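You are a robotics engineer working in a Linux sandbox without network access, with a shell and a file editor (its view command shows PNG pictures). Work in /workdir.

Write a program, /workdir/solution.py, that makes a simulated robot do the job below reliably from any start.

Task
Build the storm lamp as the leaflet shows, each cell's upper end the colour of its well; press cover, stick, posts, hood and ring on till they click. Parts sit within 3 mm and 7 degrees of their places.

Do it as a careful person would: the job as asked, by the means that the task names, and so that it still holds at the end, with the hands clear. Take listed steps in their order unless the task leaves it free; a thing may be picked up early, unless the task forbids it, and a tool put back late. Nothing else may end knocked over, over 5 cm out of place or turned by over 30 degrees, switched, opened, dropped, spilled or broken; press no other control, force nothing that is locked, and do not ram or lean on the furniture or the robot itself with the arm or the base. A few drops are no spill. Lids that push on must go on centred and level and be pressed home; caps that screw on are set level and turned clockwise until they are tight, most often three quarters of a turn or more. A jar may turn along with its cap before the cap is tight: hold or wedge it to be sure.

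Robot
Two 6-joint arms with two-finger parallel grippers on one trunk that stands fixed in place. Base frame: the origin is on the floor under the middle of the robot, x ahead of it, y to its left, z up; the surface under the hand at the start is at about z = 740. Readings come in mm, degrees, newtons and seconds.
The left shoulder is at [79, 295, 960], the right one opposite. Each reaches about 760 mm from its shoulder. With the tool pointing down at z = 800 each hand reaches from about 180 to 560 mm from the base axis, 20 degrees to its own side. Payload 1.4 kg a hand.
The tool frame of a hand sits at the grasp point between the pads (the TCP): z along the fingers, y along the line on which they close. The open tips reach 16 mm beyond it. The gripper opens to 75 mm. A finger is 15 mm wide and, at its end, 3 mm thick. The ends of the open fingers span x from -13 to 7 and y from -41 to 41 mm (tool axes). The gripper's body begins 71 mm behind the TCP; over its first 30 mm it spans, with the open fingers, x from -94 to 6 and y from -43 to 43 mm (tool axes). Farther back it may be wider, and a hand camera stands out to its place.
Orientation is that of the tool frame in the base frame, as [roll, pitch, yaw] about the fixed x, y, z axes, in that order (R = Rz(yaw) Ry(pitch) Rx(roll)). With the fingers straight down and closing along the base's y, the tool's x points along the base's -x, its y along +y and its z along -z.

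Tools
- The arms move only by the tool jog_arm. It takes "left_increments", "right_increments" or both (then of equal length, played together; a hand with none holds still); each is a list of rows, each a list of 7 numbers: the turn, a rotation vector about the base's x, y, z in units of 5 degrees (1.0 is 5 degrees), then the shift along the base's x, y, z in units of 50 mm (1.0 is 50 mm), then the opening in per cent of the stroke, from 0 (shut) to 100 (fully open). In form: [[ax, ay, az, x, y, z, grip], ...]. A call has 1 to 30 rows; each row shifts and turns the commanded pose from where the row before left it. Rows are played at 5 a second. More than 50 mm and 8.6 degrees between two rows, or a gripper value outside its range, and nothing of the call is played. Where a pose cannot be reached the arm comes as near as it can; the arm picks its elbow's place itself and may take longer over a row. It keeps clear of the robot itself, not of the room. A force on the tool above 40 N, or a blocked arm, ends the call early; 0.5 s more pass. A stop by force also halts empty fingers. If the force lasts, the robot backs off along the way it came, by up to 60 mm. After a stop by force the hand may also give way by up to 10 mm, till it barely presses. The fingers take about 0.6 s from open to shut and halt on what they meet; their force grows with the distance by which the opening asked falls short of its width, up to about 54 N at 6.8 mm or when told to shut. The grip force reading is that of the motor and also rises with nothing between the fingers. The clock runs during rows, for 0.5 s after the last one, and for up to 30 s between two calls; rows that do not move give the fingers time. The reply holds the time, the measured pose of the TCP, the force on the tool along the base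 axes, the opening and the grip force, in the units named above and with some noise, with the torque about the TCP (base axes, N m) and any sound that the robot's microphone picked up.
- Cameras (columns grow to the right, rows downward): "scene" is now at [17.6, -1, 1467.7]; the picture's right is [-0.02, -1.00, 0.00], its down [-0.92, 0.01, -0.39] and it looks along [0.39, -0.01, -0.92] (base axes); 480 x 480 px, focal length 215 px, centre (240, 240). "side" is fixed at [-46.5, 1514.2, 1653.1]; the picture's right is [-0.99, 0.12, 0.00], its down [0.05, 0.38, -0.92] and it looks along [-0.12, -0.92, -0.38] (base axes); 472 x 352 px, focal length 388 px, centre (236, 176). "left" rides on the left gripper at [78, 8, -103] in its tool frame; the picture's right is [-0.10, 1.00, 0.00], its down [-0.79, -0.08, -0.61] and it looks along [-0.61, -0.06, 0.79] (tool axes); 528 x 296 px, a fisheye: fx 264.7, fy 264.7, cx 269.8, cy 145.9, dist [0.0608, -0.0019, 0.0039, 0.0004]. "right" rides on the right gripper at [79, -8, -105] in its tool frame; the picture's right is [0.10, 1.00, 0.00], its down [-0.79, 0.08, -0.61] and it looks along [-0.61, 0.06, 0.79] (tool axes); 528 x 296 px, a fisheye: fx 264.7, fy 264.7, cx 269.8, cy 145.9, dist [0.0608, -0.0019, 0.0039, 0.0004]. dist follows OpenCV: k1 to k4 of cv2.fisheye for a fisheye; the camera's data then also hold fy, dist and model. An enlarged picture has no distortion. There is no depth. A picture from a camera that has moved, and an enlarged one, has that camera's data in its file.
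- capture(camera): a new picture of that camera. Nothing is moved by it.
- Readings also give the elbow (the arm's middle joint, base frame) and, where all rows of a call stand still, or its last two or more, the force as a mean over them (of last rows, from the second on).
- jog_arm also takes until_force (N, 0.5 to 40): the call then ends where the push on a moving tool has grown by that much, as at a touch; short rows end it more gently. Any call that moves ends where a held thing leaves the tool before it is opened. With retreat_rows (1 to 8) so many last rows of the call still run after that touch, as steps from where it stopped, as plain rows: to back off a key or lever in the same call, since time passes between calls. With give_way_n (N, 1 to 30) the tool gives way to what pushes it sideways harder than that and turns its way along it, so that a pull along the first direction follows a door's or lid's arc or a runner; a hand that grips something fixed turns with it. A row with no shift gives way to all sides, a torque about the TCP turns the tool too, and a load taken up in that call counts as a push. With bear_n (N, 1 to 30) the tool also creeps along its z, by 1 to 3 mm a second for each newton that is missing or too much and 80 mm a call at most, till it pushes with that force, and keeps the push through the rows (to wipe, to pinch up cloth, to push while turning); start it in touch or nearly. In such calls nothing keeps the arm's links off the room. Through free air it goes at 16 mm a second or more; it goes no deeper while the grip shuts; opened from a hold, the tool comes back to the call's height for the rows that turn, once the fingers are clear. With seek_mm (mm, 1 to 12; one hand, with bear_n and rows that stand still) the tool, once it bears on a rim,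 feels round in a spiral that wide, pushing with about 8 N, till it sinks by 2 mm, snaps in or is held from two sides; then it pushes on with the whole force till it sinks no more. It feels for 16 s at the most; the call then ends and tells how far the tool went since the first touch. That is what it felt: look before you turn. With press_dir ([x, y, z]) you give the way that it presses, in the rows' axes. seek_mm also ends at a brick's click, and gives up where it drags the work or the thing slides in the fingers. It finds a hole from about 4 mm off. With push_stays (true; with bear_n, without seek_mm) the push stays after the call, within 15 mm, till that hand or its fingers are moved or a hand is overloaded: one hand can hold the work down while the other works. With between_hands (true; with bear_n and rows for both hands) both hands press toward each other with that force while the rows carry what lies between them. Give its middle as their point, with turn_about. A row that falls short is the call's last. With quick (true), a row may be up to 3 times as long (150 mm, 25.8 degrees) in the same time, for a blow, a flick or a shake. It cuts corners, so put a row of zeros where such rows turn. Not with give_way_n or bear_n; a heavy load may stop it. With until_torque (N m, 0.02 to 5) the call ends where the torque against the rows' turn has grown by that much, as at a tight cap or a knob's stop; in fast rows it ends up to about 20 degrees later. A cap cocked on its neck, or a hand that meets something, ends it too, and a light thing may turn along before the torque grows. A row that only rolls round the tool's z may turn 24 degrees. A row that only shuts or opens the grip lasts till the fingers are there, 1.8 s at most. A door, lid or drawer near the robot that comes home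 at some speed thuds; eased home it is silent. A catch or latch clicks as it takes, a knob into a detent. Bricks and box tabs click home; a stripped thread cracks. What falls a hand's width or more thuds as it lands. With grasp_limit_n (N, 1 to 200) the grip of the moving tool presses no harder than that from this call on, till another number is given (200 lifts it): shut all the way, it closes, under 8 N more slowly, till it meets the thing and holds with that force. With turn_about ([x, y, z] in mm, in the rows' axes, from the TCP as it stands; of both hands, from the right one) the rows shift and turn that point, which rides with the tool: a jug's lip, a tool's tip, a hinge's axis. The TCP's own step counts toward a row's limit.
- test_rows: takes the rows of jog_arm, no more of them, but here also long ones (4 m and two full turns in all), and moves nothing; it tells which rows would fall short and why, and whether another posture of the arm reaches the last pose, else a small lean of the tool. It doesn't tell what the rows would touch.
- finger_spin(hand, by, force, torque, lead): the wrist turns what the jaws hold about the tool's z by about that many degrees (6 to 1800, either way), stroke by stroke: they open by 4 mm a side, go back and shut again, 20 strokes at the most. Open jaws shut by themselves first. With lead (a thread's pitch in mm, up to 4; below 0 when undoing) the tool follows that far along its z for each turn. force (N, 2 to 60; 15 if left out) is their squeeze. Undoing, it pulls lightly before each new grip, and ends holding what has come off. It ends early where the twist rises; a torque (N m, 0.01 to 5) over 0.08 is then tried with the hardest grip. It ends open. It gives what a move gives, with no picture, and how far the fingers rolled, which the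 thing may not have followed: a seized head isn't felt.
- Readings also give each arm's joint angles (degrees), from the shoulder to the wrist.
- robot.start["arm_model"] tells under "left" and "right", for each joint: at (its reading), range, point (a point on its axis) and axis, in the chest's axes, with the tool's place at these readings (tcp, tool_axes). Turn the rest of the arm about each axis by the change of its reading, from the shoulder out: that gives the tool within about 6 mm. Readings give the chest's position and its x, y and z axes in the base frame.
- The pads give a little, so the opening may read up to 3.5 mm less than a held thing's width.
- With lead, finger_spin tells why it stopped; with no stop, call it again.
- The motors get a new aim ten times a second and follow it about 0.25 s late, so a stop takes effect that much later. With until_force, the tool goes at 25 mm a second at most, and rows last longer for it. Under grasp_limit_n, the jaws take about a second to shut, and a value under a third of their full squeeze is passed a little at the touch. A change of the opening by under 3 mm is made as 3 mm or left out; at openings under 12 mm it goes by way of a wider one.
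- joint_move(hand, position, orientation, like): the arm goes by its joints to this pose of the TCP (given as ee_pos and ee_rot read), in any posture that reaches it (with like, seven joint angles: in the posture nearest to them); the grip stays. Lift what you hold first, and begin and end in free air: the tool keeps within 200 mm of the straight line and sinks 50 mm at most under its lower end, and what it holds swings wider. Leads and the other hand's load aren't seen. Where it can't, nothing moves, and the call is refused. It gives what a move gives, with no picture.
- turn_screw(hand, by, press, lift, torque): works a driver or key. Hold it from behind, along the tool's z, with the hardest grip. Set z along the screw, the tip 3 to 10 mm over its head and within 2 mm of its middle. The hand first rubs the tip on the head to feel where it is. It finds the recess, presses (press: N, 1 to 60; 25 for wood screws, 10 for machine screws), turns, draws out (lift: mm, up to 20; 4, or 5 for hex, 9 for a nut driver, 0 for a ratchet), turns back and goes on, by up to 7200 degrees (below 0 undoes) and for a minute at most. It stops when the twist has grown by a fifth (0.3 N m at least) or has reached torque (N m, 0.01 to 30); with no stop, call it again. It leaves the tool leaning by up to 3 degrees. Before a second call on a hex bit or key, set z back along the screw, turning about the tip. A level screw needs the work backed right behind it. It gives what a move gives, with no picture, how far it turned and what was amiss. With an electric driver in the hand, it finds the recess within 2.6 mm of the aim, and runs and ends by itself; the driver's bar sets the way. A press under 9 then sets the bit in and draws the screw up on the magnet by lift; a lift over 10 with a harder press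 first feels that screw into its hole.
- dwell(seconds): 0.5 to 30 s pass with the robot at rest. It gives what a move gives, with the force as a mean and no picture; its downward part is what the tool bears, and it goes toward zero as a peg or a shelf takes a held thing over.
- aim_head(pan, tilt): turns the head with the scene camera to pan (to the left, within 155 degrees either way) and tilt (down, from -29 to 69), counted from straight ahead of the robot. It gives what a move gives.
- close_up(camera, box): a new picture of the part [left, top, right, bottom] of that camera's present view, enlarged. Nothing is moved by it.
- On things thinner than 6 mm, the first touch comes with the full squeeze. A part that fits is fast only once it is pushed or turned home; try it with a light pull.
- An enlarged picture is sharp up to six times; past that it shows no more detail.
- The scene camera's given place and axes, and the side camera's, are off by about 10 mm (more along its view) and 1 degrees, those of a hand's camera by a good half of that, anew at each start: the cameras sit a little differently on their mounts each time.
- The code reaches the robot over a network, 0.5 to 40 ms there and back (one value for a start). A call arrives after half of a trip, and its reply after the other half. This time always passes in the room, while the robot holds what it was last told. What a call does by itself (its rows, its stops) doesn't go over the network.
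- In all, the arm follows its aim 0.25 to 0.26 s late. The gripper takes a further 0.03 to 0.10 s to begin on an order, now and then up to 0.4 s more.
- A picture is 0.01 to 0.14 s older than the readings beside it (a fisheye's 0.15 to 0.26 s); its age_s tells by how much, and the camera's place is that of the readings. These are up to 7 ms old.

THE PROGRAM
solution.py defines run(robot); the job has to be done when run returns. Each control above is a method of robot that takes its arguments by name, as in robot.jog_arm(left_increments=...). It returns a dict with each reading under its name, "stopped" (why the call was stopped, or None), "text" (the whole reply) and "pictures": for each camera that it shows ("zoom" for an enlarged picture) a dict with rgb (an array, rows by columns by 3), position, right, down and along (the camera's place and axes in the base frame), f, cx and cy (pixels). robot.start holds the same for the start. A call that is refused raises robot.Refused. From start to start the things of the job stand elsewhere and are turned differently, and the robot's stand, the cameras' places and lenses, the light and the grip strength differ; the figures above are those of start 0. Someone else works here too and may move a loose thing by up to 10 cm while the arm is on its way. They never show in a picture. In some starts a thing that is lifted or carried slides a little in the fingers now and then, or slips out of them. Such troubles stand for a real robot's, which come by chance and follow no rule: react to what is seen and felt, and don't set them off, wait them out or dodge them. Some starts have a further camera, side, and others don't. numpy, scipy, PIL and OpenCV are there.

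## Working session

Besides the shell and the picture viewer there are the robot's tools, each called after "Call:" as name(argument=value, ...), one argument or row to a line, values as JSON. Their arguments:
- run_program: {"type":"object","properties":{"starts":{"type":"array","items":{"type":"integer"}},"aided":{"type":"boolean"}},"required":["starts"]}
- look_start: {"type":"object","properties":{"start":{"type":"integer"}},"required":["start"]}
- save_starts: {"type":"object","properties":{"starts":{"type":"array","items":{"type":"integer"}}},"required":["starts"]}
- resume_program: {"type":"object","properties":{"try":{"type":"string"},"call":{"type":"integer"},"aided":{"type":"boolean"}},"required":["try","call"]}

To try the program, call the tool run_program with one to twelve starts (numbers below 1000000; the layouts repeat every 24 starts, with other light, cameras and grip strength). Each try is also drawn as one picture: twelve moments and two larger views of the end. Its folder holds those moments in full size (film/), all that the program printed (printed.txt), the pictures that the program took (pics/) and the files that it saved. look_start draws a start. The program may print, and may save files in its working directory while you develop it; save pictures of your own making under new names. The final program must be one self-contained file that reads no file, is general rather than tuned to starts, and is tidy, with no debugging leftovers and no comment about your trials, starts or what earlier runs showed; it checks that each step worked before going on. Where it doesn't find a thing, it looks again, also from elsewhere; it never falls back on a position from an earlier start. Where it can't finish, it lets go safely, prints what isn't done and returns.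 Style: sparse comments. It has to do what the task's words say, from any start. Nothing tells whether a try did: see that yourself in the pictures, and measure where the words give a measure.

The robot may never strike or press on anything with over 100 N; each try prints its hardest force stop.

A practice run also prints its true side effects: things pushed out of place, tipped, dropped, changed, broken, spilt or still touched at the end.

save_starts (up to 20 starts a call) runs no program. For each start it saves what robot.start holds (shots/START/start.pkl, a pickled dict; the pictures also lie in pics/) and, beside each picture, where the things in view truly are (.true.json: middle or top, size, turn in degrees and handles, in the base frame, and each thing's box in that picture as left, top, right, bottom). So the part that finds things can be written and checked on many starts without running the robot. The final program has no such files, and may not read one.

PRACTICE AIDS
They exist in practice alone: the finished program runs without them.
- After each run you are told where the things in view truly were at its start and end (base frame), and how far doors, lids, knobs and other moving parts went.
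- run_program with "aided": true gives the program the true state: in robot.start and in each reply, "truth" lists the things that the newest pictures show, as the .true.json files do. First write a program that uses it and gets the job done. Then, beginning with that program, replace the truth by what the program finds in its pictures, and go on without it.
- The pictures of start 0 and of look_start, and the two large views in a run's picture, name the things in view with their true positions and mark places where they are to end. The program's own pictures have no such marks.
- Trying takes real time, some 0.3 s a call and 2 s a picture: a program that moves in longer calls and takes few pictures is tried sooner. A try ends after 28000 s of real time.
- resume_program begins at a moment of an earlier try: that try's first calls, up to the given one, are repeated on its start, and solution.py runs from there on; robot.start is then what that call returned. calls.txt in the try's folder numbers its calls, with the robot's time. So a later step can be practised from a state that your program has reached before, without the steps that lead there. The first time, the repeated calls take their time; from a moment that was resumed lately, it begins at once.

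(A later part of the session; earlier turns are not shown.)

View /workdir/runs/061_start108/film.png

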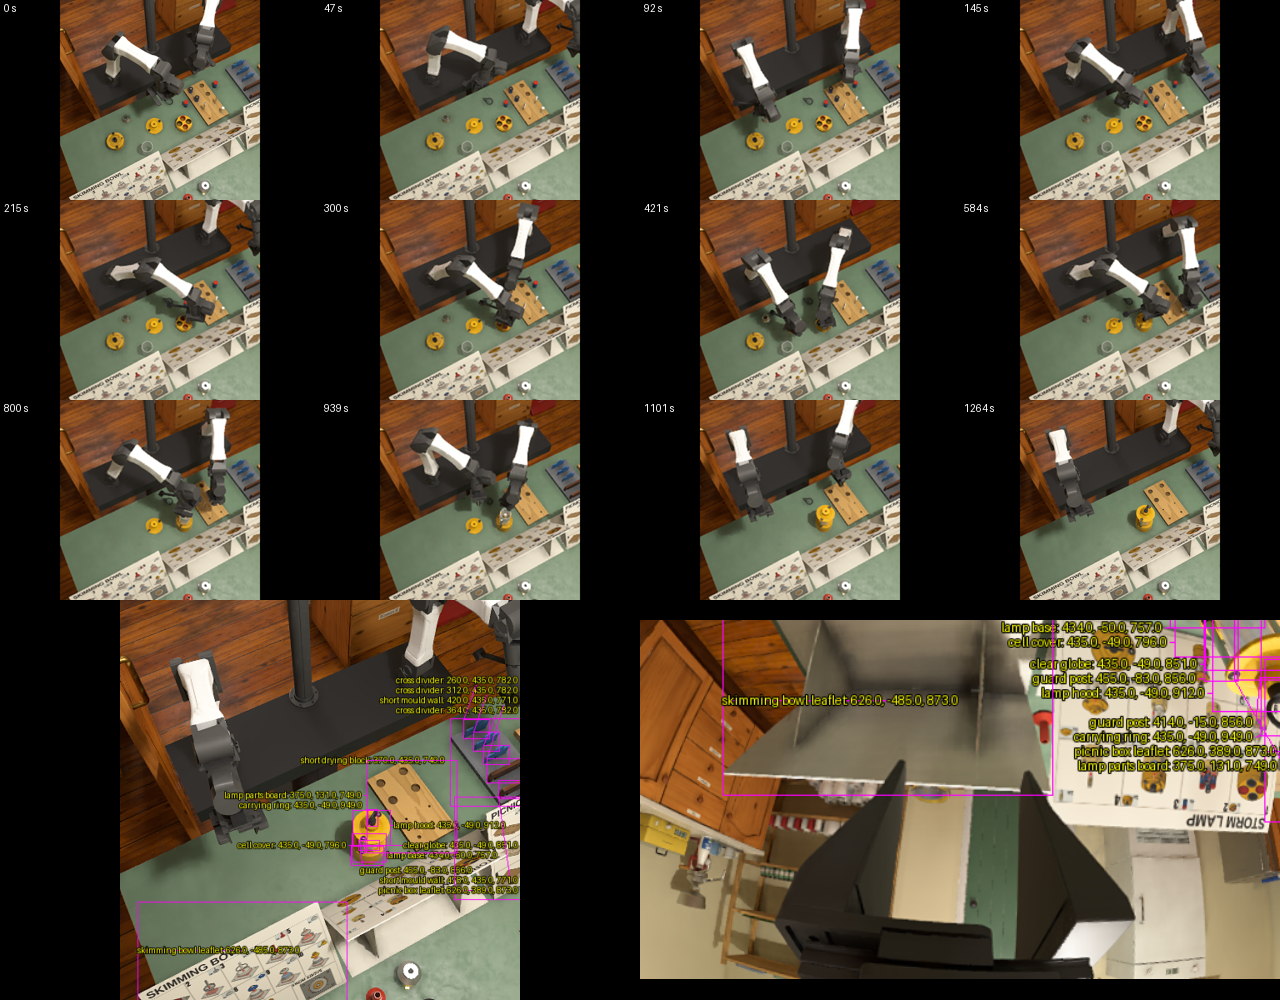

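Call:
run_program(
  starts=[110,111,112,113,114,115,116,117,118,119,120,121],
)

```text
start 110: the program ran to its end; ended at 2298 s after 1260 calls; force stops 0; side effects: none; picture: runs/062_start110/film.png
truly, at the start (base frame, mm): lamp base middle [489.0, -60.0, 757.0], turned -90.0 degrees; lamp cell middle [327.0, -82.0, 765.0], turned -88.0 degrees; lamp cell middle [407.0, -18.0, 765.0], turned -154.0 degrees; lamp cell middle [343.0, 76.0, 770.0], turned 97.0 degrees; lamp cell middle [407.0, 84.0, 770.0], turned 97.0 degrees; reflector middle [451.0, -371.0, 753.0], turned -169.0 degrees; clear globe middle [575.0, -335.0, 784.0], turned -87.0 degrees; cell cover middle [386.0, -227.0, 770.0], turned -123.0 degrees; light stick middle [531.0, 181.0, 781.0], turned -83.0 degrees; guard post middle [466.0, 173.0, 798.0], turned -83.0 degrees; guard post middle [477.0, 93.0, 798.0], turned -83.0 degrees; lamp hood middle [540.0, -195.0, 756.0], turned -40.0 degrees; carrying ring middle [582.0, -48.0, 748.0], turned 88.0 degrees; cross divider middle [360.0, 435.0, 782.0], turned -90.0 degrees; cross divider middle [412.0, 435.0, 782.0], turned -90.0 degrees; cross divider middle [464.0, 435.0, 782.0], turned -90.0 degrees
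truly, at the end (base frame, mm): lamp base middle [482.0, -64.0, 757.0], turned -88.0 degrees; lamp cell middle [502.0, -81.0, 771.0], turned -71.0 degrees; lamp cell middle [463.0, -46.0, 771.0], turned -166.0 degrees; lamp cell middle [465.0, -82.0, 771.0], turned 36.0 degrees; lamp cell middle [501.0, -44.0, 771.0], turned 84.0 degrees; reflector middle [483.0, -63.0, 819.0], turned -48.0 degrees; clear globe middle [482.0, -64.0, 851.0], turned -54.0 degrees; cell cover middle [483.0, -64.0, 796.0], turned -88.0 degrees; light stick middle [483.0, -64.0, 850.0], turned -105.0 degrees; guard post middle [482.0, -24.0, 856.0], turned -134.0 degrees; guard post middle [484.0, -103.0, 856.0], turned -28.0 degrees; lamp hood middle [483.0, -64.0, 912.0], turned -88.0 degrees; carrying ring middle [483.0, -64.0, 949.0], turned -88.0 degrees; cross divider middle [360.0, 435.0, 782.0], turned -90.0 degrees; cross divider middle [412.0, 435.0, 782.0], turned -90.0 degrees; cross divider middle [464.0, 435.0, 782.0], turned -90.0 degrees
The lamp is built.

start 111: the program ran to its end; ended at 1175 s after 726 calls; force stops 0; side effects: none; picture: runs/062_start111/film.png
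truly, at the start (base frame, mm): lamp base middle [367.0, -66.0, 757.0], turned -84.0 degrees; lamp cell middle [293.0, 208.0, 765.0], turned 39.0 degrees; lamp cell middle [240.0, -62.0, 765.0], turned -141.0 degrees; lamp cell middle [238.0, 57.0, 770.0], turned 90.0 degrees; lamp cell middle [303.0, 58.0, 770.0], turned 90.0 degrees; reflector middle [475.0, -265.0, 753.0], turned -107.0 degrees; clear globe middle [372.0, -359.0, 784.0], turned -45.0 degrees; cell cover middle [260.0, -396.0, 770.0], turned -166.0 degrees; light stick middle [438.0, 138.0, 781.0], turned -90.0 degrees; guard post middle [373.0, 138.0, 798.0], turned -90.0 degrees; guard post middle [373.0, 58.0, 798.0], turned -90.0 degrees; lamp hood middle [344.0, -206.0, 756.0], turned 57.0 degrees; carrying ring middle [469.0, -100.0, 748.0], turned -114.0 degrees; lamp parts board middle [338.0, 98.0, 749.0], turned -90.0 degrees; storm lamp leaflet middle [624.0, -48.0, 873.0], turned -90.0 degrees; cross divider middle [312.0, 435.0, 782.0], turned -90.0 degrees
truly, at the end (base frame, mm): lamp base middle [367.0, -66.0, 757.0], turned -84.0 degrees; lamp cell middle [388.0, -83.0, 771.0], turned -74.0 degrees; lamp cell middle [347.0, -50.0, 771.0], turned 166.0 degrees; lamp cell middle [351.0, -86.0, 771.0], turned 67.0 degrees; lamp cell middle [384.0, -46.0, 771.0], turned 67.0 degrees; reflector middle [368.0, -67.0, 819.0], turned -86.0 degrees; clear globe middle [368.0, -67.0, 851.0], turned 7.0 degrees; cell cover middle [368.0, -66.0, 796.0], turned -84.0 degrees; light stick middle [368.0, -66.0, 850.0], turned -83.0 degrees; guard post middle [364.0, -27.0, 856.0], turned -143.0 degrees; guard post middle [372.0, -105.0, 856.0], turned -39.0 degrees; lamp hood middle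 [368.0, -66.0, 912.0], turned 96.0 degrees; carrying ring middle [368.0, -66.0, 949.0], turned -84.0 degrees; cross divider middle [364.0, 435.0, 782.0], turned -90.0 degrees; short mould wall middle [420.0, 435.0, 771.0], turned -90.0 degrees; cross divider middle [312.0, 435.0, 782.0], turned -90.0 degrees
The lamp is built.

start 112: the program ran to its end; ended at 1421 s after 891 calls; force stops 0; side effects: none; picture: runs/062_start112/film.png
truly, at the start (base frame, mm): lamp base middle [383.0, -112.0, 757.0], turned -87.0 degrees; lamp cell middle [401.0, 169.0, 765.0], turned 6.0 degrees; lamp cell middle [456.0, 159.0, 765.0], turned -80.0 degrees; lamp cell middle [265.0, 20.0, 770.0], turned 90.0 degrees; lamp cell middle [330.0, 20.0, 770.0], turned 90.0 degrees; reflector middle [336.0, -471.0, 753.0], turned 26.0 degrees; clear globe middle [455.0, -431.0, 784.0], turned 81.0 degrees; cell cover middle [266.0, -261.0, 770.0], turned -120.0 degrees; light stick middle [465.0, 100.0, 781.0], turned -90.0 degrees; guard post middle [400.0, 100.0, 798.0], turned -90.0 degrees; guard post middle [400.0, 20.0, 798.0], turned -90.0 degrees; lamp hood middle [436.0, -264.0, 756.0], turned -46.0 degrees; carrying ring middle [286.0, -53.0, 748.0], turned -131.0 degrees; cross divider middle [312.0, 385.0, 782.0], turned -90.0 degrees; cross divider middle [260.0, 385.0, 782.0], turned -90.0 degrees; cross divider middle [364.0, 385.0, 782.0], turned -90.0 degrees
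truly, at the end (base frame, mm): lamp base middle [381.0, -113.0, 757.0], turned -86.0 degrees; lamp cell middle [362.0, -95.0, 771.0], turned -83.0 degrees; lamp cell middle [402.0, -130.0, 771.0], turned -122.0 degrees; lamp cell middle [399.0, -93.0, 771.0], turned 63.0 degrees; lamp cell middle [365.0, -132.0, 771.0], turned 64.0 degrees; reflector middle [382.0, -112.0, 819.0], turned 44.0 degrees; clear globe middle [382.0, -113.0, 851.0], turned 129.0 degrees; cell cover middle [382.0, -113.0, 796.0], turned -87.0 degrees; light stick middle [382.0, -113.0, 850.0], turned -146.0 degrees; guard post middle [380.0, -73.0, 856.0], turned -147.0 degrees; guard post middle [385.0, -152.0, 856.0], turned -41.0 degrees; lamp hood middle [382.0, -113.0, 912.0], turned -87.0 degrees; carrying ring middle [382.0, -113.0, 949.0], turned -87.0 degrees; cross divider middle [364.0, 385.0, 782.0], turned -90.0 degrees; short mould wall middle [420.0, 385.0, 771.0], turned -90.0 degrees; cross divider middle [312.0, 385.0, 782.0], turned -90.0 degrees
The lamp is built.

start 113: the program ran to its end; ended at 1272 s after 797 calls; force stops 0; side effects: none; picture: runs/062_start113/film.png
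truly, at the start (base frame, mm): lamp base middle [543.0, -43.0, 757.0], turned -12.0 degrees; lamp cell middle [491.0, 306.0, 765.0], turned -101.0 degrees; lamp cell middle [383.0, 255.0, 765.0], turned -146.0 degrees; lamp cell middle [365.0, 70.0, 770.0], turned 90.0 degrees; lamp cell middle [430.0, 70.0, 770.0], turned 90.0 degrees; reflector middle [508.0, -332.0, 753.0], turned 62.0 degrees; clear globe middle [413.0, -389.0, 784.0], turned 173.0 degrees; cell cover middle [374.0, -139.0, 770.0], turned -136.0 degrees; light stick middle [565.0, 150.0, 781.0], turned -90.0 degrees; guard post middle [500.0, 150.0, 798.0], turned -90.0 degrees; guard post middle [500.0, 70.0, 798.0], turned -90.0 degrees; lamp hood middle [535.0, -197.0, 756.0], turned -43.0 degrees; carrying ring middle [562.0, 211.0, 748.0], turned -82.0 degrees; lamp parts board middle [465.0, 110.0, 749.0], turned -90.0 degrees; cross divider middle [360.0, 435.0, 782.0], turned -90.0 degrees; cross divider middle [412.0, 435.0, 782.0], turned -90.0 degrees
truly, at the end (base frame, mm): lamp base middle [534.0, -40.0, 757.0], turned -12.0 degrees; lamp cell middle [556.0, -26.0, 771.0], turned 174.0 degrees; lamp cell middle [512.0, -54.0, 771.0], turned 174.0 degrees; lamp cell middle [520.0, -18.0, 771.0], turned 77.0 degrees; lamp cell middle [548.0, -61.0, 771.0], turned 80.0 degrees; reflector middle [534.0, -39.0, 819.0], turned 95.0 degrees; clear globe middle [534.0, -39.0, 851.0], turned -153.0 degrees; cell cover middle [534.0, -39.0, 796.0], turned -12.0 degrees; light stick middle [535.0, -40.0, 850.0], turned -116.0 degrees; guard post middle [496.0, -31.0, 856.0], turned -72.0 degrees; guard post middle [573.0, -48.0, 856.0], turned -87.0 degrees; lamp hood middle [534.0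, -39.0, 912.0], turned -12.0 degrees; carrying ring middle [534.0, -39.0, 949.0], turned -11.0 degrees; cross divider middle [360.0, 435.0, 782.0], turned -90.0 degrees; cross divider middle [412.0, 435.0, 782.0], turned -90.0 degrees; cross divider middle [464.0, 435.0, 782.0], turned -90.0 degrees
The lamp is built.

start 114: the program ran to its end; ended at 1292 s after 799 calls; force stops 0; side effects: none; picture: runs/062_start114/film.png
truly, at the start (base frame, mm): lamp base middle [292.0, 16.0, 757.0], turned -12.0 degrees; lamp cell middle [312.0, 306.0, 765.0], turned 53.0 degrees; lamp cell middle [436.0, 275.0, 765.0], turned 37.0 degrees; lamp cell middle [215.0, 120.0, 770.0], turned 90.0 degrees; lamp cell middle [280.0, 120.0, 770.0], turned 90.0 degrees; reflector middle [282.0, -284.0, 753.0], turned 45.0 degrees; clear globe middle [424.0, -331.0, 784.0], turned 41.0 degrees; cell cover middle [237.0, -163.0, 770.0], turned -125.0 degrees; light stick middle [415.0, 200.0, 781.0], turned -90.0 degrees; guard post middle [350.0, 200.0, 798.0], turned -90.0 degrees; guard post middle [350.0, 120.0, 798.0], turned -90.0 degrees; lamp hood middle [368.0, -181.0, 756.0], turned -179.0 degrees; carrying ring middle [409.0, -11.0, 748.0], turned 122.0 degrees; lamp parts board middle [315.0, 160.0, 749.0], turned -90.0 degrees; storm lamp leaflet middle [574.0, 2.0, 873.0], turned -90.0 degrees; cross divider middle [314.0, 485.0, 782.0], turned -90.0 degrees
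truly, at the end (base frame, mm): lamp base middle [292.0, 17.0, 757.0], turned -11.0 degrees; lamp cell middle [270.0, 4.0, 771.0], turned 57.0 degrees; lamp cell middle [314.0, 32.0, 771.0], turned -18.0 degrees; lamp cell middle [307.0, -5.0, 771.0], turned 125.0 degrees; lamp cell middle [278.0, 39.0, 771.0], turned 95.0 degrees; clear globe middle [293.0, 18.0, 851.0], turned 93.0 degrees; cell cover middle [292.0, 18.0, 796.0], turned -12.0 degrees; light stick middle [292.0, 18.0, 850.0], turned -86.0 degrees; guard post middle [254.0, 26.0, 856.0], turned -86.0 degrees; guard post middle [331.0, 10.0, 856.0], turned -72.0 degrees; lamp hood middle [292.0, 18.0, 912.0], turned 168.0 degrees; carrying ring middle [292.0, 18.0, 949.0], turned -12.0 degrees; short mould wall middle [370.0, 485.0, 771.0], turned -90.0 degrees; short mould wall middle [428.0, 485.0, 771.0], turned -90.0 degrees; cross divider middle [314.0, 485.0, 782.0], turned -90.0 degrees; picnic box leaflet middle [576.0, 439.0, 873.0], turned 90.0 degrees
The lamp is built.

start 115: the program ran to its end; ended at 1223 s after 770 calls; force stops 0; side effects: none; picture: runs/062_start115/film.png
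truly, at the start (base frame, mm): lamp base middle [450.0, -57.0, 757.0], turned 83.0 degrees; lamp cell middle [306.0, 147.0, 770.0], turned 90.0 degrees; lamp cell middle [297.0, 207.0, 765.0], turned -47.0 degrees; lamp cell middle [306.0, 67.0, 770.0], turned 90.0 degrees; lamp cell middle [371.0, 67.0, 770.0], turned 90.0 degrees; reflector middle [352.0, -336.0, 753.0], turned -96.0 degrees; clear globe middle [505.0, -350.0, 784.0], turned 117.0 degrees; cell cover middle [318.0, -222.0, 770.0], turned -138.0 degrees; light stick middle [506.0, 147.0, 781.0], turned -90.0 degrees; guard post middle [441.0, 147.0, 798.0], turned -90.0 degrees; guard post middle [441.0, 67.0, 798.0], turned -90.0 degrees; lamp hood middle [489.0, -206.0, 756.0], turned -45.0 degrees; carrying ring middle [488.0, 295.0, 748.0], turned -102.0 degrees; lamp parts board middle [406.0, 107.0, 749.0], turned -90.0 degrees; cross divider middle [310.0, 435.0, 782.0], turned -90.0 degrees; cross divider middle [362.0, 435.0, 782.0], turned -90.0 degrees
truly, at the end (base frame, mm): lamp base middle [448.0, -58.0, 757.0], turned 83.0 degrees; lamp cell middle [431.0, -38.0, 771.0], turned 51.0 degrees; lamp cell middle [464.0, -79.0, 771.0], turned -71.0 degrees; lamp cell middle [427.0, -75.0, 771.0], turned 66.0 degrees; lamp cell middle [467.0, -42.0, 771.0], turned 66.0 degrees; clear globe middle [447.0, -58.0, 851.0], turned 153.0 degrees; cell cover middle [447.0, -58.0, 796.0], turned 83.0 degrees; light stick middle [447.0, -58.0, 850.0], turned -157.0 degrees; guard post middle [442.0, -98.0, 856.0], turned -52.0 degrees; guard post middle [452.0, -19.0, 856.0], turned -156.0 degrees; lamp hood middle [447.0, -58.0, 912.0], turned -97.0 degrees; carrying ring middle [447.0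, -58.0, 949.0], turned -97.0 degrees; cross divider middle [362.0, 435.0, 782.0], turned -90.0 degrees; cross divider middle [414.0, 435.0, 782.0], turned -90.0 degrees; cross divider middle [310.0, 435.0, 782.0], turned -90.0 degrees; short mould wall middle [470.0, 435.0, 771.0], turned -90.0 degrees
The lamp is built.

start 116: the program ran to its end; ended at 1236 s after 793 calls; force stops 0; side effects: none; picture: runs/062_start116/film.png
truly, at the start (base frame, mm): lamp base middle [414.0, -39.0, 757.0], turned -70.0 degrees; lamp cell middle [284.0, 2.0, 765.0], turned -119.0 degrees; lamp cell middle [496.0, 205.0, 765.0], turned -44.0 degrees; lamp cell middle [265.0, 70.0, 770.0], turned 90.0 degrees; lamp cell middle [330.0, 70.0, 770.0], turned 90.0 degrees; reflector middle [374.0, -324.0, 753.0], turned 87.0 degrees; clear globe middle [476.0, -385.0, 784.0], turned -76.0 degrees; cell cover middle [296.0, -201.0, 770.0], turned -150.0 degrees; light stick middle [465.0, 150.0, 781.0], turned -90.0 degrees; guard post middle [400.0, 150.0, 798.0], turned -90.0 degrees; guard post middle [400.0, 70.0, 798.0], turned -90.0 degrees; lamp hood middle [446.0, -193.0, 756.0], turned -67.0 degrees; carrying ring middle [375.0, 243.0, 748.0], turned 132.0 degrees; lamp parts board middle [365.0, 110.0, 749.0], turned -90.0 degrees; cross divider middle [364.0, 435.0, 782.0], turned -90.0 degrees; cross divider middle [312.0, 435.0, 782.0], turned -90.0 degrees
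truly, at the end (base frame, mm): lamp base middle [412.0, -39.0, 757.0], turned -69.0 degrees; lamp cell middle [389.0, -28.0, 771.0], turned -143.0 degrees; lamp cell middle [437.0, -50.0, 771.0], turned -54.0 degrees; lamp cell middle [424.0, -14.0, 771.0], turned 109.0 degrees; lamp cell middle [402.0, -63.0, 771.0], turned 65.0 degrees; clear globe middle [414.0, -39.0, 851.0], turned -25.0 degrees; cell cover middle [413.0, -39.0, 796.0], turned -70.0 degrees; light stick middle [413.0, -39.0, 850.0], turned -145.0 degrees; guard post middle [399.0, -2.0, 856.0], turned -129.0 degrees; guard post middle [427.0, -76.0, 856.0], turned -24.0 degrees; lamp hood middle [413.0, -39.0, 912.0], turned -69.0 degrees; carrying ring middle [413.0, -39.0, 949.0], turned -70.0 degrees; cross divider middle [364.0, 435.0, 782.0], turned -90.0 degrees; short mould wall middle [420.0, 435.0, 771.0], turned -90.0 degrees; cross divider middle [312.0, 435.0, 782.0], turned -90.0 degrees; short mould wall middle [478.0, 435.0, 771.0], turned -90.0 degrees
The lamp is built.

start 117: the program ran to its end; ended at 1152 s after 717 calls; force stops 0; side effects: none; picture: runs/062_start117/film.png
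truly, at the start (base frame, mm): lamp base middle [320.0, -6.0, 757.0], turned 104.0 degrees; lamp cell middle [342.0, 336.0, 765.0], turned 107.0 degrees; lamp cell middle [257.0, 304.0, 765.0], turned 172.0 degrees; lamp cell middle [215.0, 120.0, 770.0], turned 90.0 degrees; lamp cell middle [280.0, 120.0, 770.0], turned 90.0 degrees; reflector middle [351.0, -352.0, 753.0], turned 164.0 degrees; clear globe middle [403.0, -270.0, 784.0], turned 175.0 degrees; cell cover middle [235.0, -151.0, 770.0], turned -121.0 degrees; light stick middle [415.0, 200.0, 781.0], turned -90.0 degrees; guard post middle [350.0, 200.0, 798.0], turned -90.0 degrees; guard post middle [350.0, 120.0, 798.0], turned -90.0 degrees; lamp hood middle [395.0, -149.0, 756.0], turned -38.0 degrees; carrying ring middle [375.0, 267.0, 748.0], turned -116.0 degrees; lamp parts board middle [315.0, 160.0, 749.0], turned -90.0 degrees; storm lamp leaflet middle [574.0, 2.0, 873.0], turned -90.0 degrees; cross divider middle [314.0, 485.0, 782.0], turned -90.0 degrees
truly, at the end (base frame, mm): lamp base middle [320.0, -5.0, 757.0], turned 104.0 degrees; lamp cell middle [341.0, -19.0, 771.0], turned 121.0 degrees; lamp cell middle [296.0, 9.0, 771.0], turned 109.0 degrees; lamp cell middle [305.0, -28.0, 771.0], turned 30.0 degrees; lamp cell middle [333.0, 17.0, 771.0], turned 75.0 degrees; clear globe middle [320.0, -4.0, 851.0], turned -142.0 degrees; cell cover middle [319.0, -5.0, 796.0], turned 104.0 degrees; light stick middle [319.0, -5.0, 850.0], turned -16.0 degrees; guard post middle [328.0, -43.0, 856.0], turned -152.0 degrees; guard post middle [310.0, 33.0, 856.0], turned -136.0 degrees; lamp hood middle [319.0, -5.0, 912.0], turned -77.0 degrees; carrying ring middle [319.0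, -5.0, 949.0], turned -77.0 degrees; skimming bowl leaflet middle [576.0, -435.0, 873.0], turned 90.0 degrees; short mould wall middle [370.0, 485.0, 771.0], turned -90.0 degrees; cross divider middle [314.0, 485.0, 782.0], turned -90.0 degrees; short mould wall middle [428.0, 485.0, 771.0], turned -90.0 degrees
The lamp is built.

start 118: the program ran to its end; ended at 1253 s after 786 calls; force stops 0; side effects: none; picture: runs/062_start118/film.png
truly, at the start (base frame, mm): lamp base middle [378.0, 7.0, 757.0], turned 110.0 degrees; lamp cell middle [215.0, 200.0, 770.0], turned 90.0 degrees; lamp cell middle [292.0, 289.0, 765.0], turned -76.0 degrees; lamp cell middle [215.0, 120.0, 770.0], turned 90.0 degrees; lamp cell middle [280.0, 120.0, 770.0], turned 90.0 degrees; reflector middle [308.0, -267.0, 753.0], turned -162.0 degrees; clear globe middle [264.0, -385.0, 784.0], turned -85.0 degrees; cell cover middle [224.0, -120.0, 770.0], turned -106.0 degrees; light stick middle [415.0, 200.0, 781.0], turned -90.0 degrees; guard post middle [350.0, 200.0, 798.0], turned -90.0 degrees; guard post middle [350.0, 120.0, 798.0], turned -90.0 degrees; lamp hood middle [388.0, -136.0, 756.0], turned -46.0 degrees; carrying ring middle [361.0, 313.0, 748.0], turned -83.0 degrees; lamp parts board middle [315.0, 160.0, 749.0], turned -90.0 degrees; storm lamp leaflet middle [574.0, 2.0, 873.0], turned -90.0 degrees; cross divider middle [314.0, 485.0, 782.0], turned -90.0 degrees
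truly, at the end (base frame, mm): lamp base middle [378.0, 6.0, 757.0], turned 111.0 degrees; lamp cell middle [401.0, -5.0, 771.0], turned 20.0 degrees; lamp cell middle [354.0, 16.0, 771.0], turned -176.0 degrees; lamp cell middle [367.0, -19.0, 771.0], turned -175.0 degrees; lamp cell middle [387.0, 29.0, 771.0], turned 81.0 degrees; reflector middle [377.0, 5.0, 819.0], turned -111.0 degrees; clear globe middle [377.0, 5.0, 851.0], turned 13.0 degrees; cell cover middle [377.0, 5.0, 796.0], turned 111.0 degrees; light stick middle [377.0, 5.0, 850.0], turned -9.0 degrees; guard post middle [392.0, -31.0, 856.0], turned -143.0 degrees; guard post middle [363.0, 42.0, 856.0], turned -129.0 degrees; lamp hood middle [377.0, 5.0, 912.0], turned -69.0 degrees; carrying ring middle [377.0, 5.0, 949.0], turned -69.0 degrees; short mould wall middle [370.0, 485.0, 771.0], turned -90.0 degrees; short mould wall middle [428.0, 485.0, 771.0], turned -90.0 degrees; cross divider middle [314.0, 485.0, 782.0], turned -90.0 degrees
The lamp is built.

start 119: the program ran to its end; ended at 1195 s after 756 calls; force stops 0; side effects: none; picture: runs/062_start119/film.png
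truly, at the start (base frame, mm): lamp base middle [535.0, -54.0, 757.0], turned -18.0 degrees; lamp cell middle [345.0, -48.0, 765.0], turned 23.0 degrees; lamp cell middle [415.0, -55.0, 765.0], turned 78.0 degrees; lamp cell middle [375.0, 57.0, 770.0], turned 89.0 degrees; lamp cell middle [440.0, 56.0, 770.0], turned 89.0 degrees; reflector middle [517.0, -395.0, 753.0], turned -151.0 degrees; clear globe middle [429.0, -350.0, 784.0], turned -102.0 degrees; cell cover middle [368.0, -199.0, 770.0], turned -131.0 degrees; light stick middle [576.0, 133.0, 781.0], turned -91.0 degrees; guard post middle [511.0, 134.0, 798.0], turned -91.0 degrees; guard post middle [510.0, 54.0, 798.0], turned -91.0 degrees; lamp hood middle [532.0, -210.0, 756.0], turned -33.0 degrees; carrying ring middle [470.0, 243.0, 748.0], turned 28.0 degrees; lamp parts board middle [476.0, 95.0, 749.0], turned -91.0 degrees; cross divider middle [360.0, 435.0, 782.0], turned -90.0 degrees; cross divider middle [412.0, 435.0, 782.0], turned -90.0 degrees
truly, at the end (base frame, mm): lamp base middle [531.0, -53.0, 757.0], turned -18.0 degrees; lamp cell middle [555.0, -40.0, 771.0], turned 5.0 degrees; lamp cell middle [508.0, -64.0, 771.0], turned 76.0 degrees; lamp cell middle [520.0, -29.0, 771.0], turned 71.0 degrees; lamp cell middle [543.0, -76.0, 771.0], turned 71.0 degrees; reflector middle [531.0, -52.0, 819.0], turned -63.0 degrees; clear globe middle [531.0, -52.0, 851.0], turned -41.0 degrees; cell cover middle [531.0, -52.0, 796.0], turned -18.0 degrees; light stick middle [531.0, -52.0, 850.0], turned -79.0 degrees; guard post middle [494.0, -40.0, 856.0], turned -93.0 degrees; guard post middle [569.0, -65.0, 856.0], turned -124.0 degrees; lamp hood middle [531.0, -52.0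, 912.0], turned -18.0 degrees; carrying ring middle [531.0, -52.0, 949.0], turned -19.0 degrees; cross divider middle [360.0, 435.0, 782.0], turned -90.0 degrees; cross divider middle [412.0, 435.0, 782.0], turned -90.0 degrees; cross divider middle [464.0, 435.0, 782.0], turned -90.0 degrees
The lamp is built.

start 120: the program ran to its end; ended at 1182 s after 718 calls; force stops 0; side effects: none; picture: runs/062_start120/film.png
truly, at the start (base frame, mm): lamp base middle [274.0, 5.0, 757.0], turned 101.0 degrees; lamp cell middle [433.0, -6.0, 765.0], turned -90.0 degrees; lamp cell middle [361.0, 38.0, 765.0], turned 112.0 degrees; lamp cell middle [215.0, 120.0, 770.0], turned 90.0 degrees; lamp cell middle [280.0, 120.0, 770.0], turned 90.0 degrees; reflector middle [319.0, -307.0, 753.0], turned 77.0 degrees; clear globe middle [406.0, -291.0, 784.0], turned -83.0 degrees; cell cover middle [221.0, -185.0, 770.0], turned -137.0 degrees; light stick middle [415.0, 200.0, 781.0], turned -90.0 degrees; guard post middle [350.0, 200.0, 798.0], turned -90.0 degrees; guard post middle [350.0, 120.0, 798.0], turned -90.0 degrees; lamp hood middle [391.0, -139.0, 756.0], turned -43.0 degrees; carrying ring middle [229.0, 291.0, 748.0], turned 51.0 degrees; lamp parts board middle [315.0, 160.0, 749.0], turned -90.0 degrees; cross divider middle [314.0, 485.0, 782.0], turned -90.0 degrees; cross divider middle [262.0, 485.0, 782.0], turned -90.0 degrees
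truly, at the end (base frame, mm): lamp base middle [274.0, 4.0, 757.0], turned 101.0 degrees; lamp cell middle [251.0, 18.0, 771.0], turned -20.0 degrees; lamp cell middle [295.0, -11.0, 771.0], turned 108.0 degrees; lamp cell middle [288.0, 25.0, 771.0], turned 71.0 degrees; lamp cell middle [259.0, -18.0, 771.0], turned 85.0 degrees; reflector middle [273.0, 4.0, 819.0], turned 132.0 degrees; clear globe middle [273.0, 3.0, 851.0], turned -28.0 degrees; cell cover middle [273.0, 4.0, 796.0], turned 101.0 degrees; light stick middle [273.0, 4.0, 850.0], turned -94.0 degrees; guard post middle [280.0, -35.0, 856.0], turned -154.0 degrees; guard post middle [266.0, 42.0, 856.0], turned -140.0 degrees; lamp hood middle [273.0, 4.0, 912.0], turned -79.0 degrees; carrying ring middle [273.0, 4.0, 949.0], turned -79.0 degrees; short mould wall middle [370.0, 485.0, 771.0], turned -90.0 degrees; skimming bowl leaflet middle [576.0, -435.0, 873.0], turned 90.0 degrees; cross divider middle [314.0, 485.0, 782.0], turned -90.0 degrees
The lamp is built.

start 121: the program ran to its end; ended at 1314 s after 798 calls; force stops 0; side effects: none; picture: runs/062_start121/film.png
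truly, at the start (base frame, mm): lamp base middle [302.0, -6.0, 757.0], turned -102.0 degrees; lamp cell middle [418.0, -82.0, 765.0], turned -8.0 degrees; lamp cell middle [270.0, 259.0, 765.0], turned -40.0 degrees; lamp cell middle [221.0, 99.0, 770.0], turned 90.0 degrees; lamp cell middle [286.0, 99.0, 770.0], turned 90.0 degrees; reflector middle [416.0, -373.0, 753.0], turned -30.0 degrees; clear globe middle [200.0, -358.0, 784.0], turned -33.0 degrees; cell cover middle [247.0, -174.0, 770.0], turned -150.0 degrees; light stick middle [421.0, 179.0, 781.0], turned -90.0 degrees; guard post middle [356.0, 179.0, 798.0], turned -90.0 degrees; guard post middle [356.0, 99.0, 798.0], turned -90.0 degrees; lamp hood middle [394.0, -224.0, 756.0], turned -9.0 degrees; carrying ring middle [375.0, 320.0, 748.0], turned -133.0 degrees; lamp parts board middle [321.0, 139.0, 749.0], turned -90.0 degrees; storm lamp leaflet middle [574.0, 2.0, 873.0], turned -90.0 degrees; cross divider middle [314.0, 485.0, 782.0], turned -90.0 degrees
truly, at the end (base frame, mm): lamp base middle [300.0, -7.0, 757.0], turned -104.0 degrees; lamp cell middle [288.0, 16.0, 771.0], turned 83.0 degrees; lamp cell middle [314.0, -30.0, 771.0], turned -84.0 degrees; lamp cell middle [323.0, 7.0, 771.0], turned 75.0 degrees; reflector middle [301.0, -7.0, 819.0], turned 39.0 degrees; clear globe middle [301.0, -7.0, 851.0], turned -77.0 degrees; cell cover middle [301.0, -7.0, 796.0], turned -104.0 degrees; light stick middle [301.0, -7.0, 850.0], turned -74.0 degrees; guard post middle [311.0, 31.0, 856.0], turned -179.0 degrees; lamp hood middle [301.0, -7.0, 912.0], turned 76.0 degrees; carrying ring middle [301.0, -7.0, 949.0], turned -105.0 degrees; short mould wall middle [370.0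, 485.0, 771.0], turned -90.0 degrees; skimming bowl leaflet middle [576.0, -435.0, 873.0], turned 90.0 degrees; cross divider middle [314.0, 485.0, 782.0], turned -90.0 degrees; short mould wall middle [428.0, 485.0, 771.0], turned -90.0 degrees; picnic box leaflet middle [576.0, 439.0, 873.0], turned 90.0 degrees
The lamp is built.
```

```bash
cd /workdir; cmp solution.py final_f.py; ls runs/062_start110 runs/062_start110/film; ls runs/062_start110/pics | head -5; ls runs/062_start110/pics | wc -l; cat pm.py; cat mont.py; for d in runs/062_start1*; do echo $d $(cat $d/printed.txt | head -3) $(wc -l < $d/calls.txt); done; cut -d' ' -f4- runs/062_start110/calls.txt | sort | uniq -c
```

```text
runs/062_start110:
calls.txt
film
film.png
pics
printed.txt
solution.py

runs/062_start110/film:
00_0s.png
01_60s.png
02_126s.png
03_208s.png
04_334s.png
05_528s.png
06_815s.png
07_1008s.png
08_1249s.png
09_1546s.png
10_1907s.png
11_2298s.png
000_left.json
000_left.png
000_right.json
000_right.png
000_scene.json
904
import sys,os,subprocess
d='runs/'+sys.argv[1]; a,b=int(sys.argv[2]),int(sys.argv[3])
calls=[int(l.split()[0]) for l in open(d+'/calls.txt') if l.split()[-1] in('close_up','capture')]
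pics=sorted([f for f in os.listdir(d+'/pics') if f.endswith('png') and not f.startswith('000')],key=lambda f:int(f.split('_')[0]))
print(len(calls),len(pics))
sel=[(c,p) for c,p in zip(calls,pics) if a<=c<=b]; print(sel)
subprocess.run(['python','mont.py','m.png',sys.argv[4],sys.argv[5]]+[d+'/pics/'+p for _,p in sel])
import sys
from PIL import Image
# mont.py out cols scale files...
out=sys.argv[1]; cols=int(sys.argv[2]); sc=float(sys.argv[3]); fs=sys.argv[4:]
ims=[Image.open(f).convert('RGB') for f in fs]
ims=[i.resize((int(i.width*sc),int(i.height*sc)),Image.LANCZOS) for i in ims]
w=max(i.width for i in ims); h=max(i.height for i in ims)
rows=(len(ims)+cols-1)//cols
M=Image.new('RGB',(w*cols,h*rows))
for k,i in enumerate(ims): M.paste(i,((k%cols)*w,(k//cols)*h))
M.save(out)
runs/062_start110 The lamp is built. 1260
runs/062_start111 The lamp is built. 726
runs/062_start112 The lamp is built. 891
runs/062_start113 The lamp is built. 797
runs/062_start114 The lamp is built. 799
runs/062_start115 The lamp is built. 770
runs/062_start116 The lamp is built. 793
runs/062_start117 The lamp is built. 717
runs/062_start118 The lamp is built. 786
runs/062_start119 The lamp is built. 756
runs/062_start120 The lamp is built. 718
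runs/062_start121 The lamp is built. 798
     19 capture
    429 close_up
      1 dwell
    566 jog_arm
    245 test_rows
```

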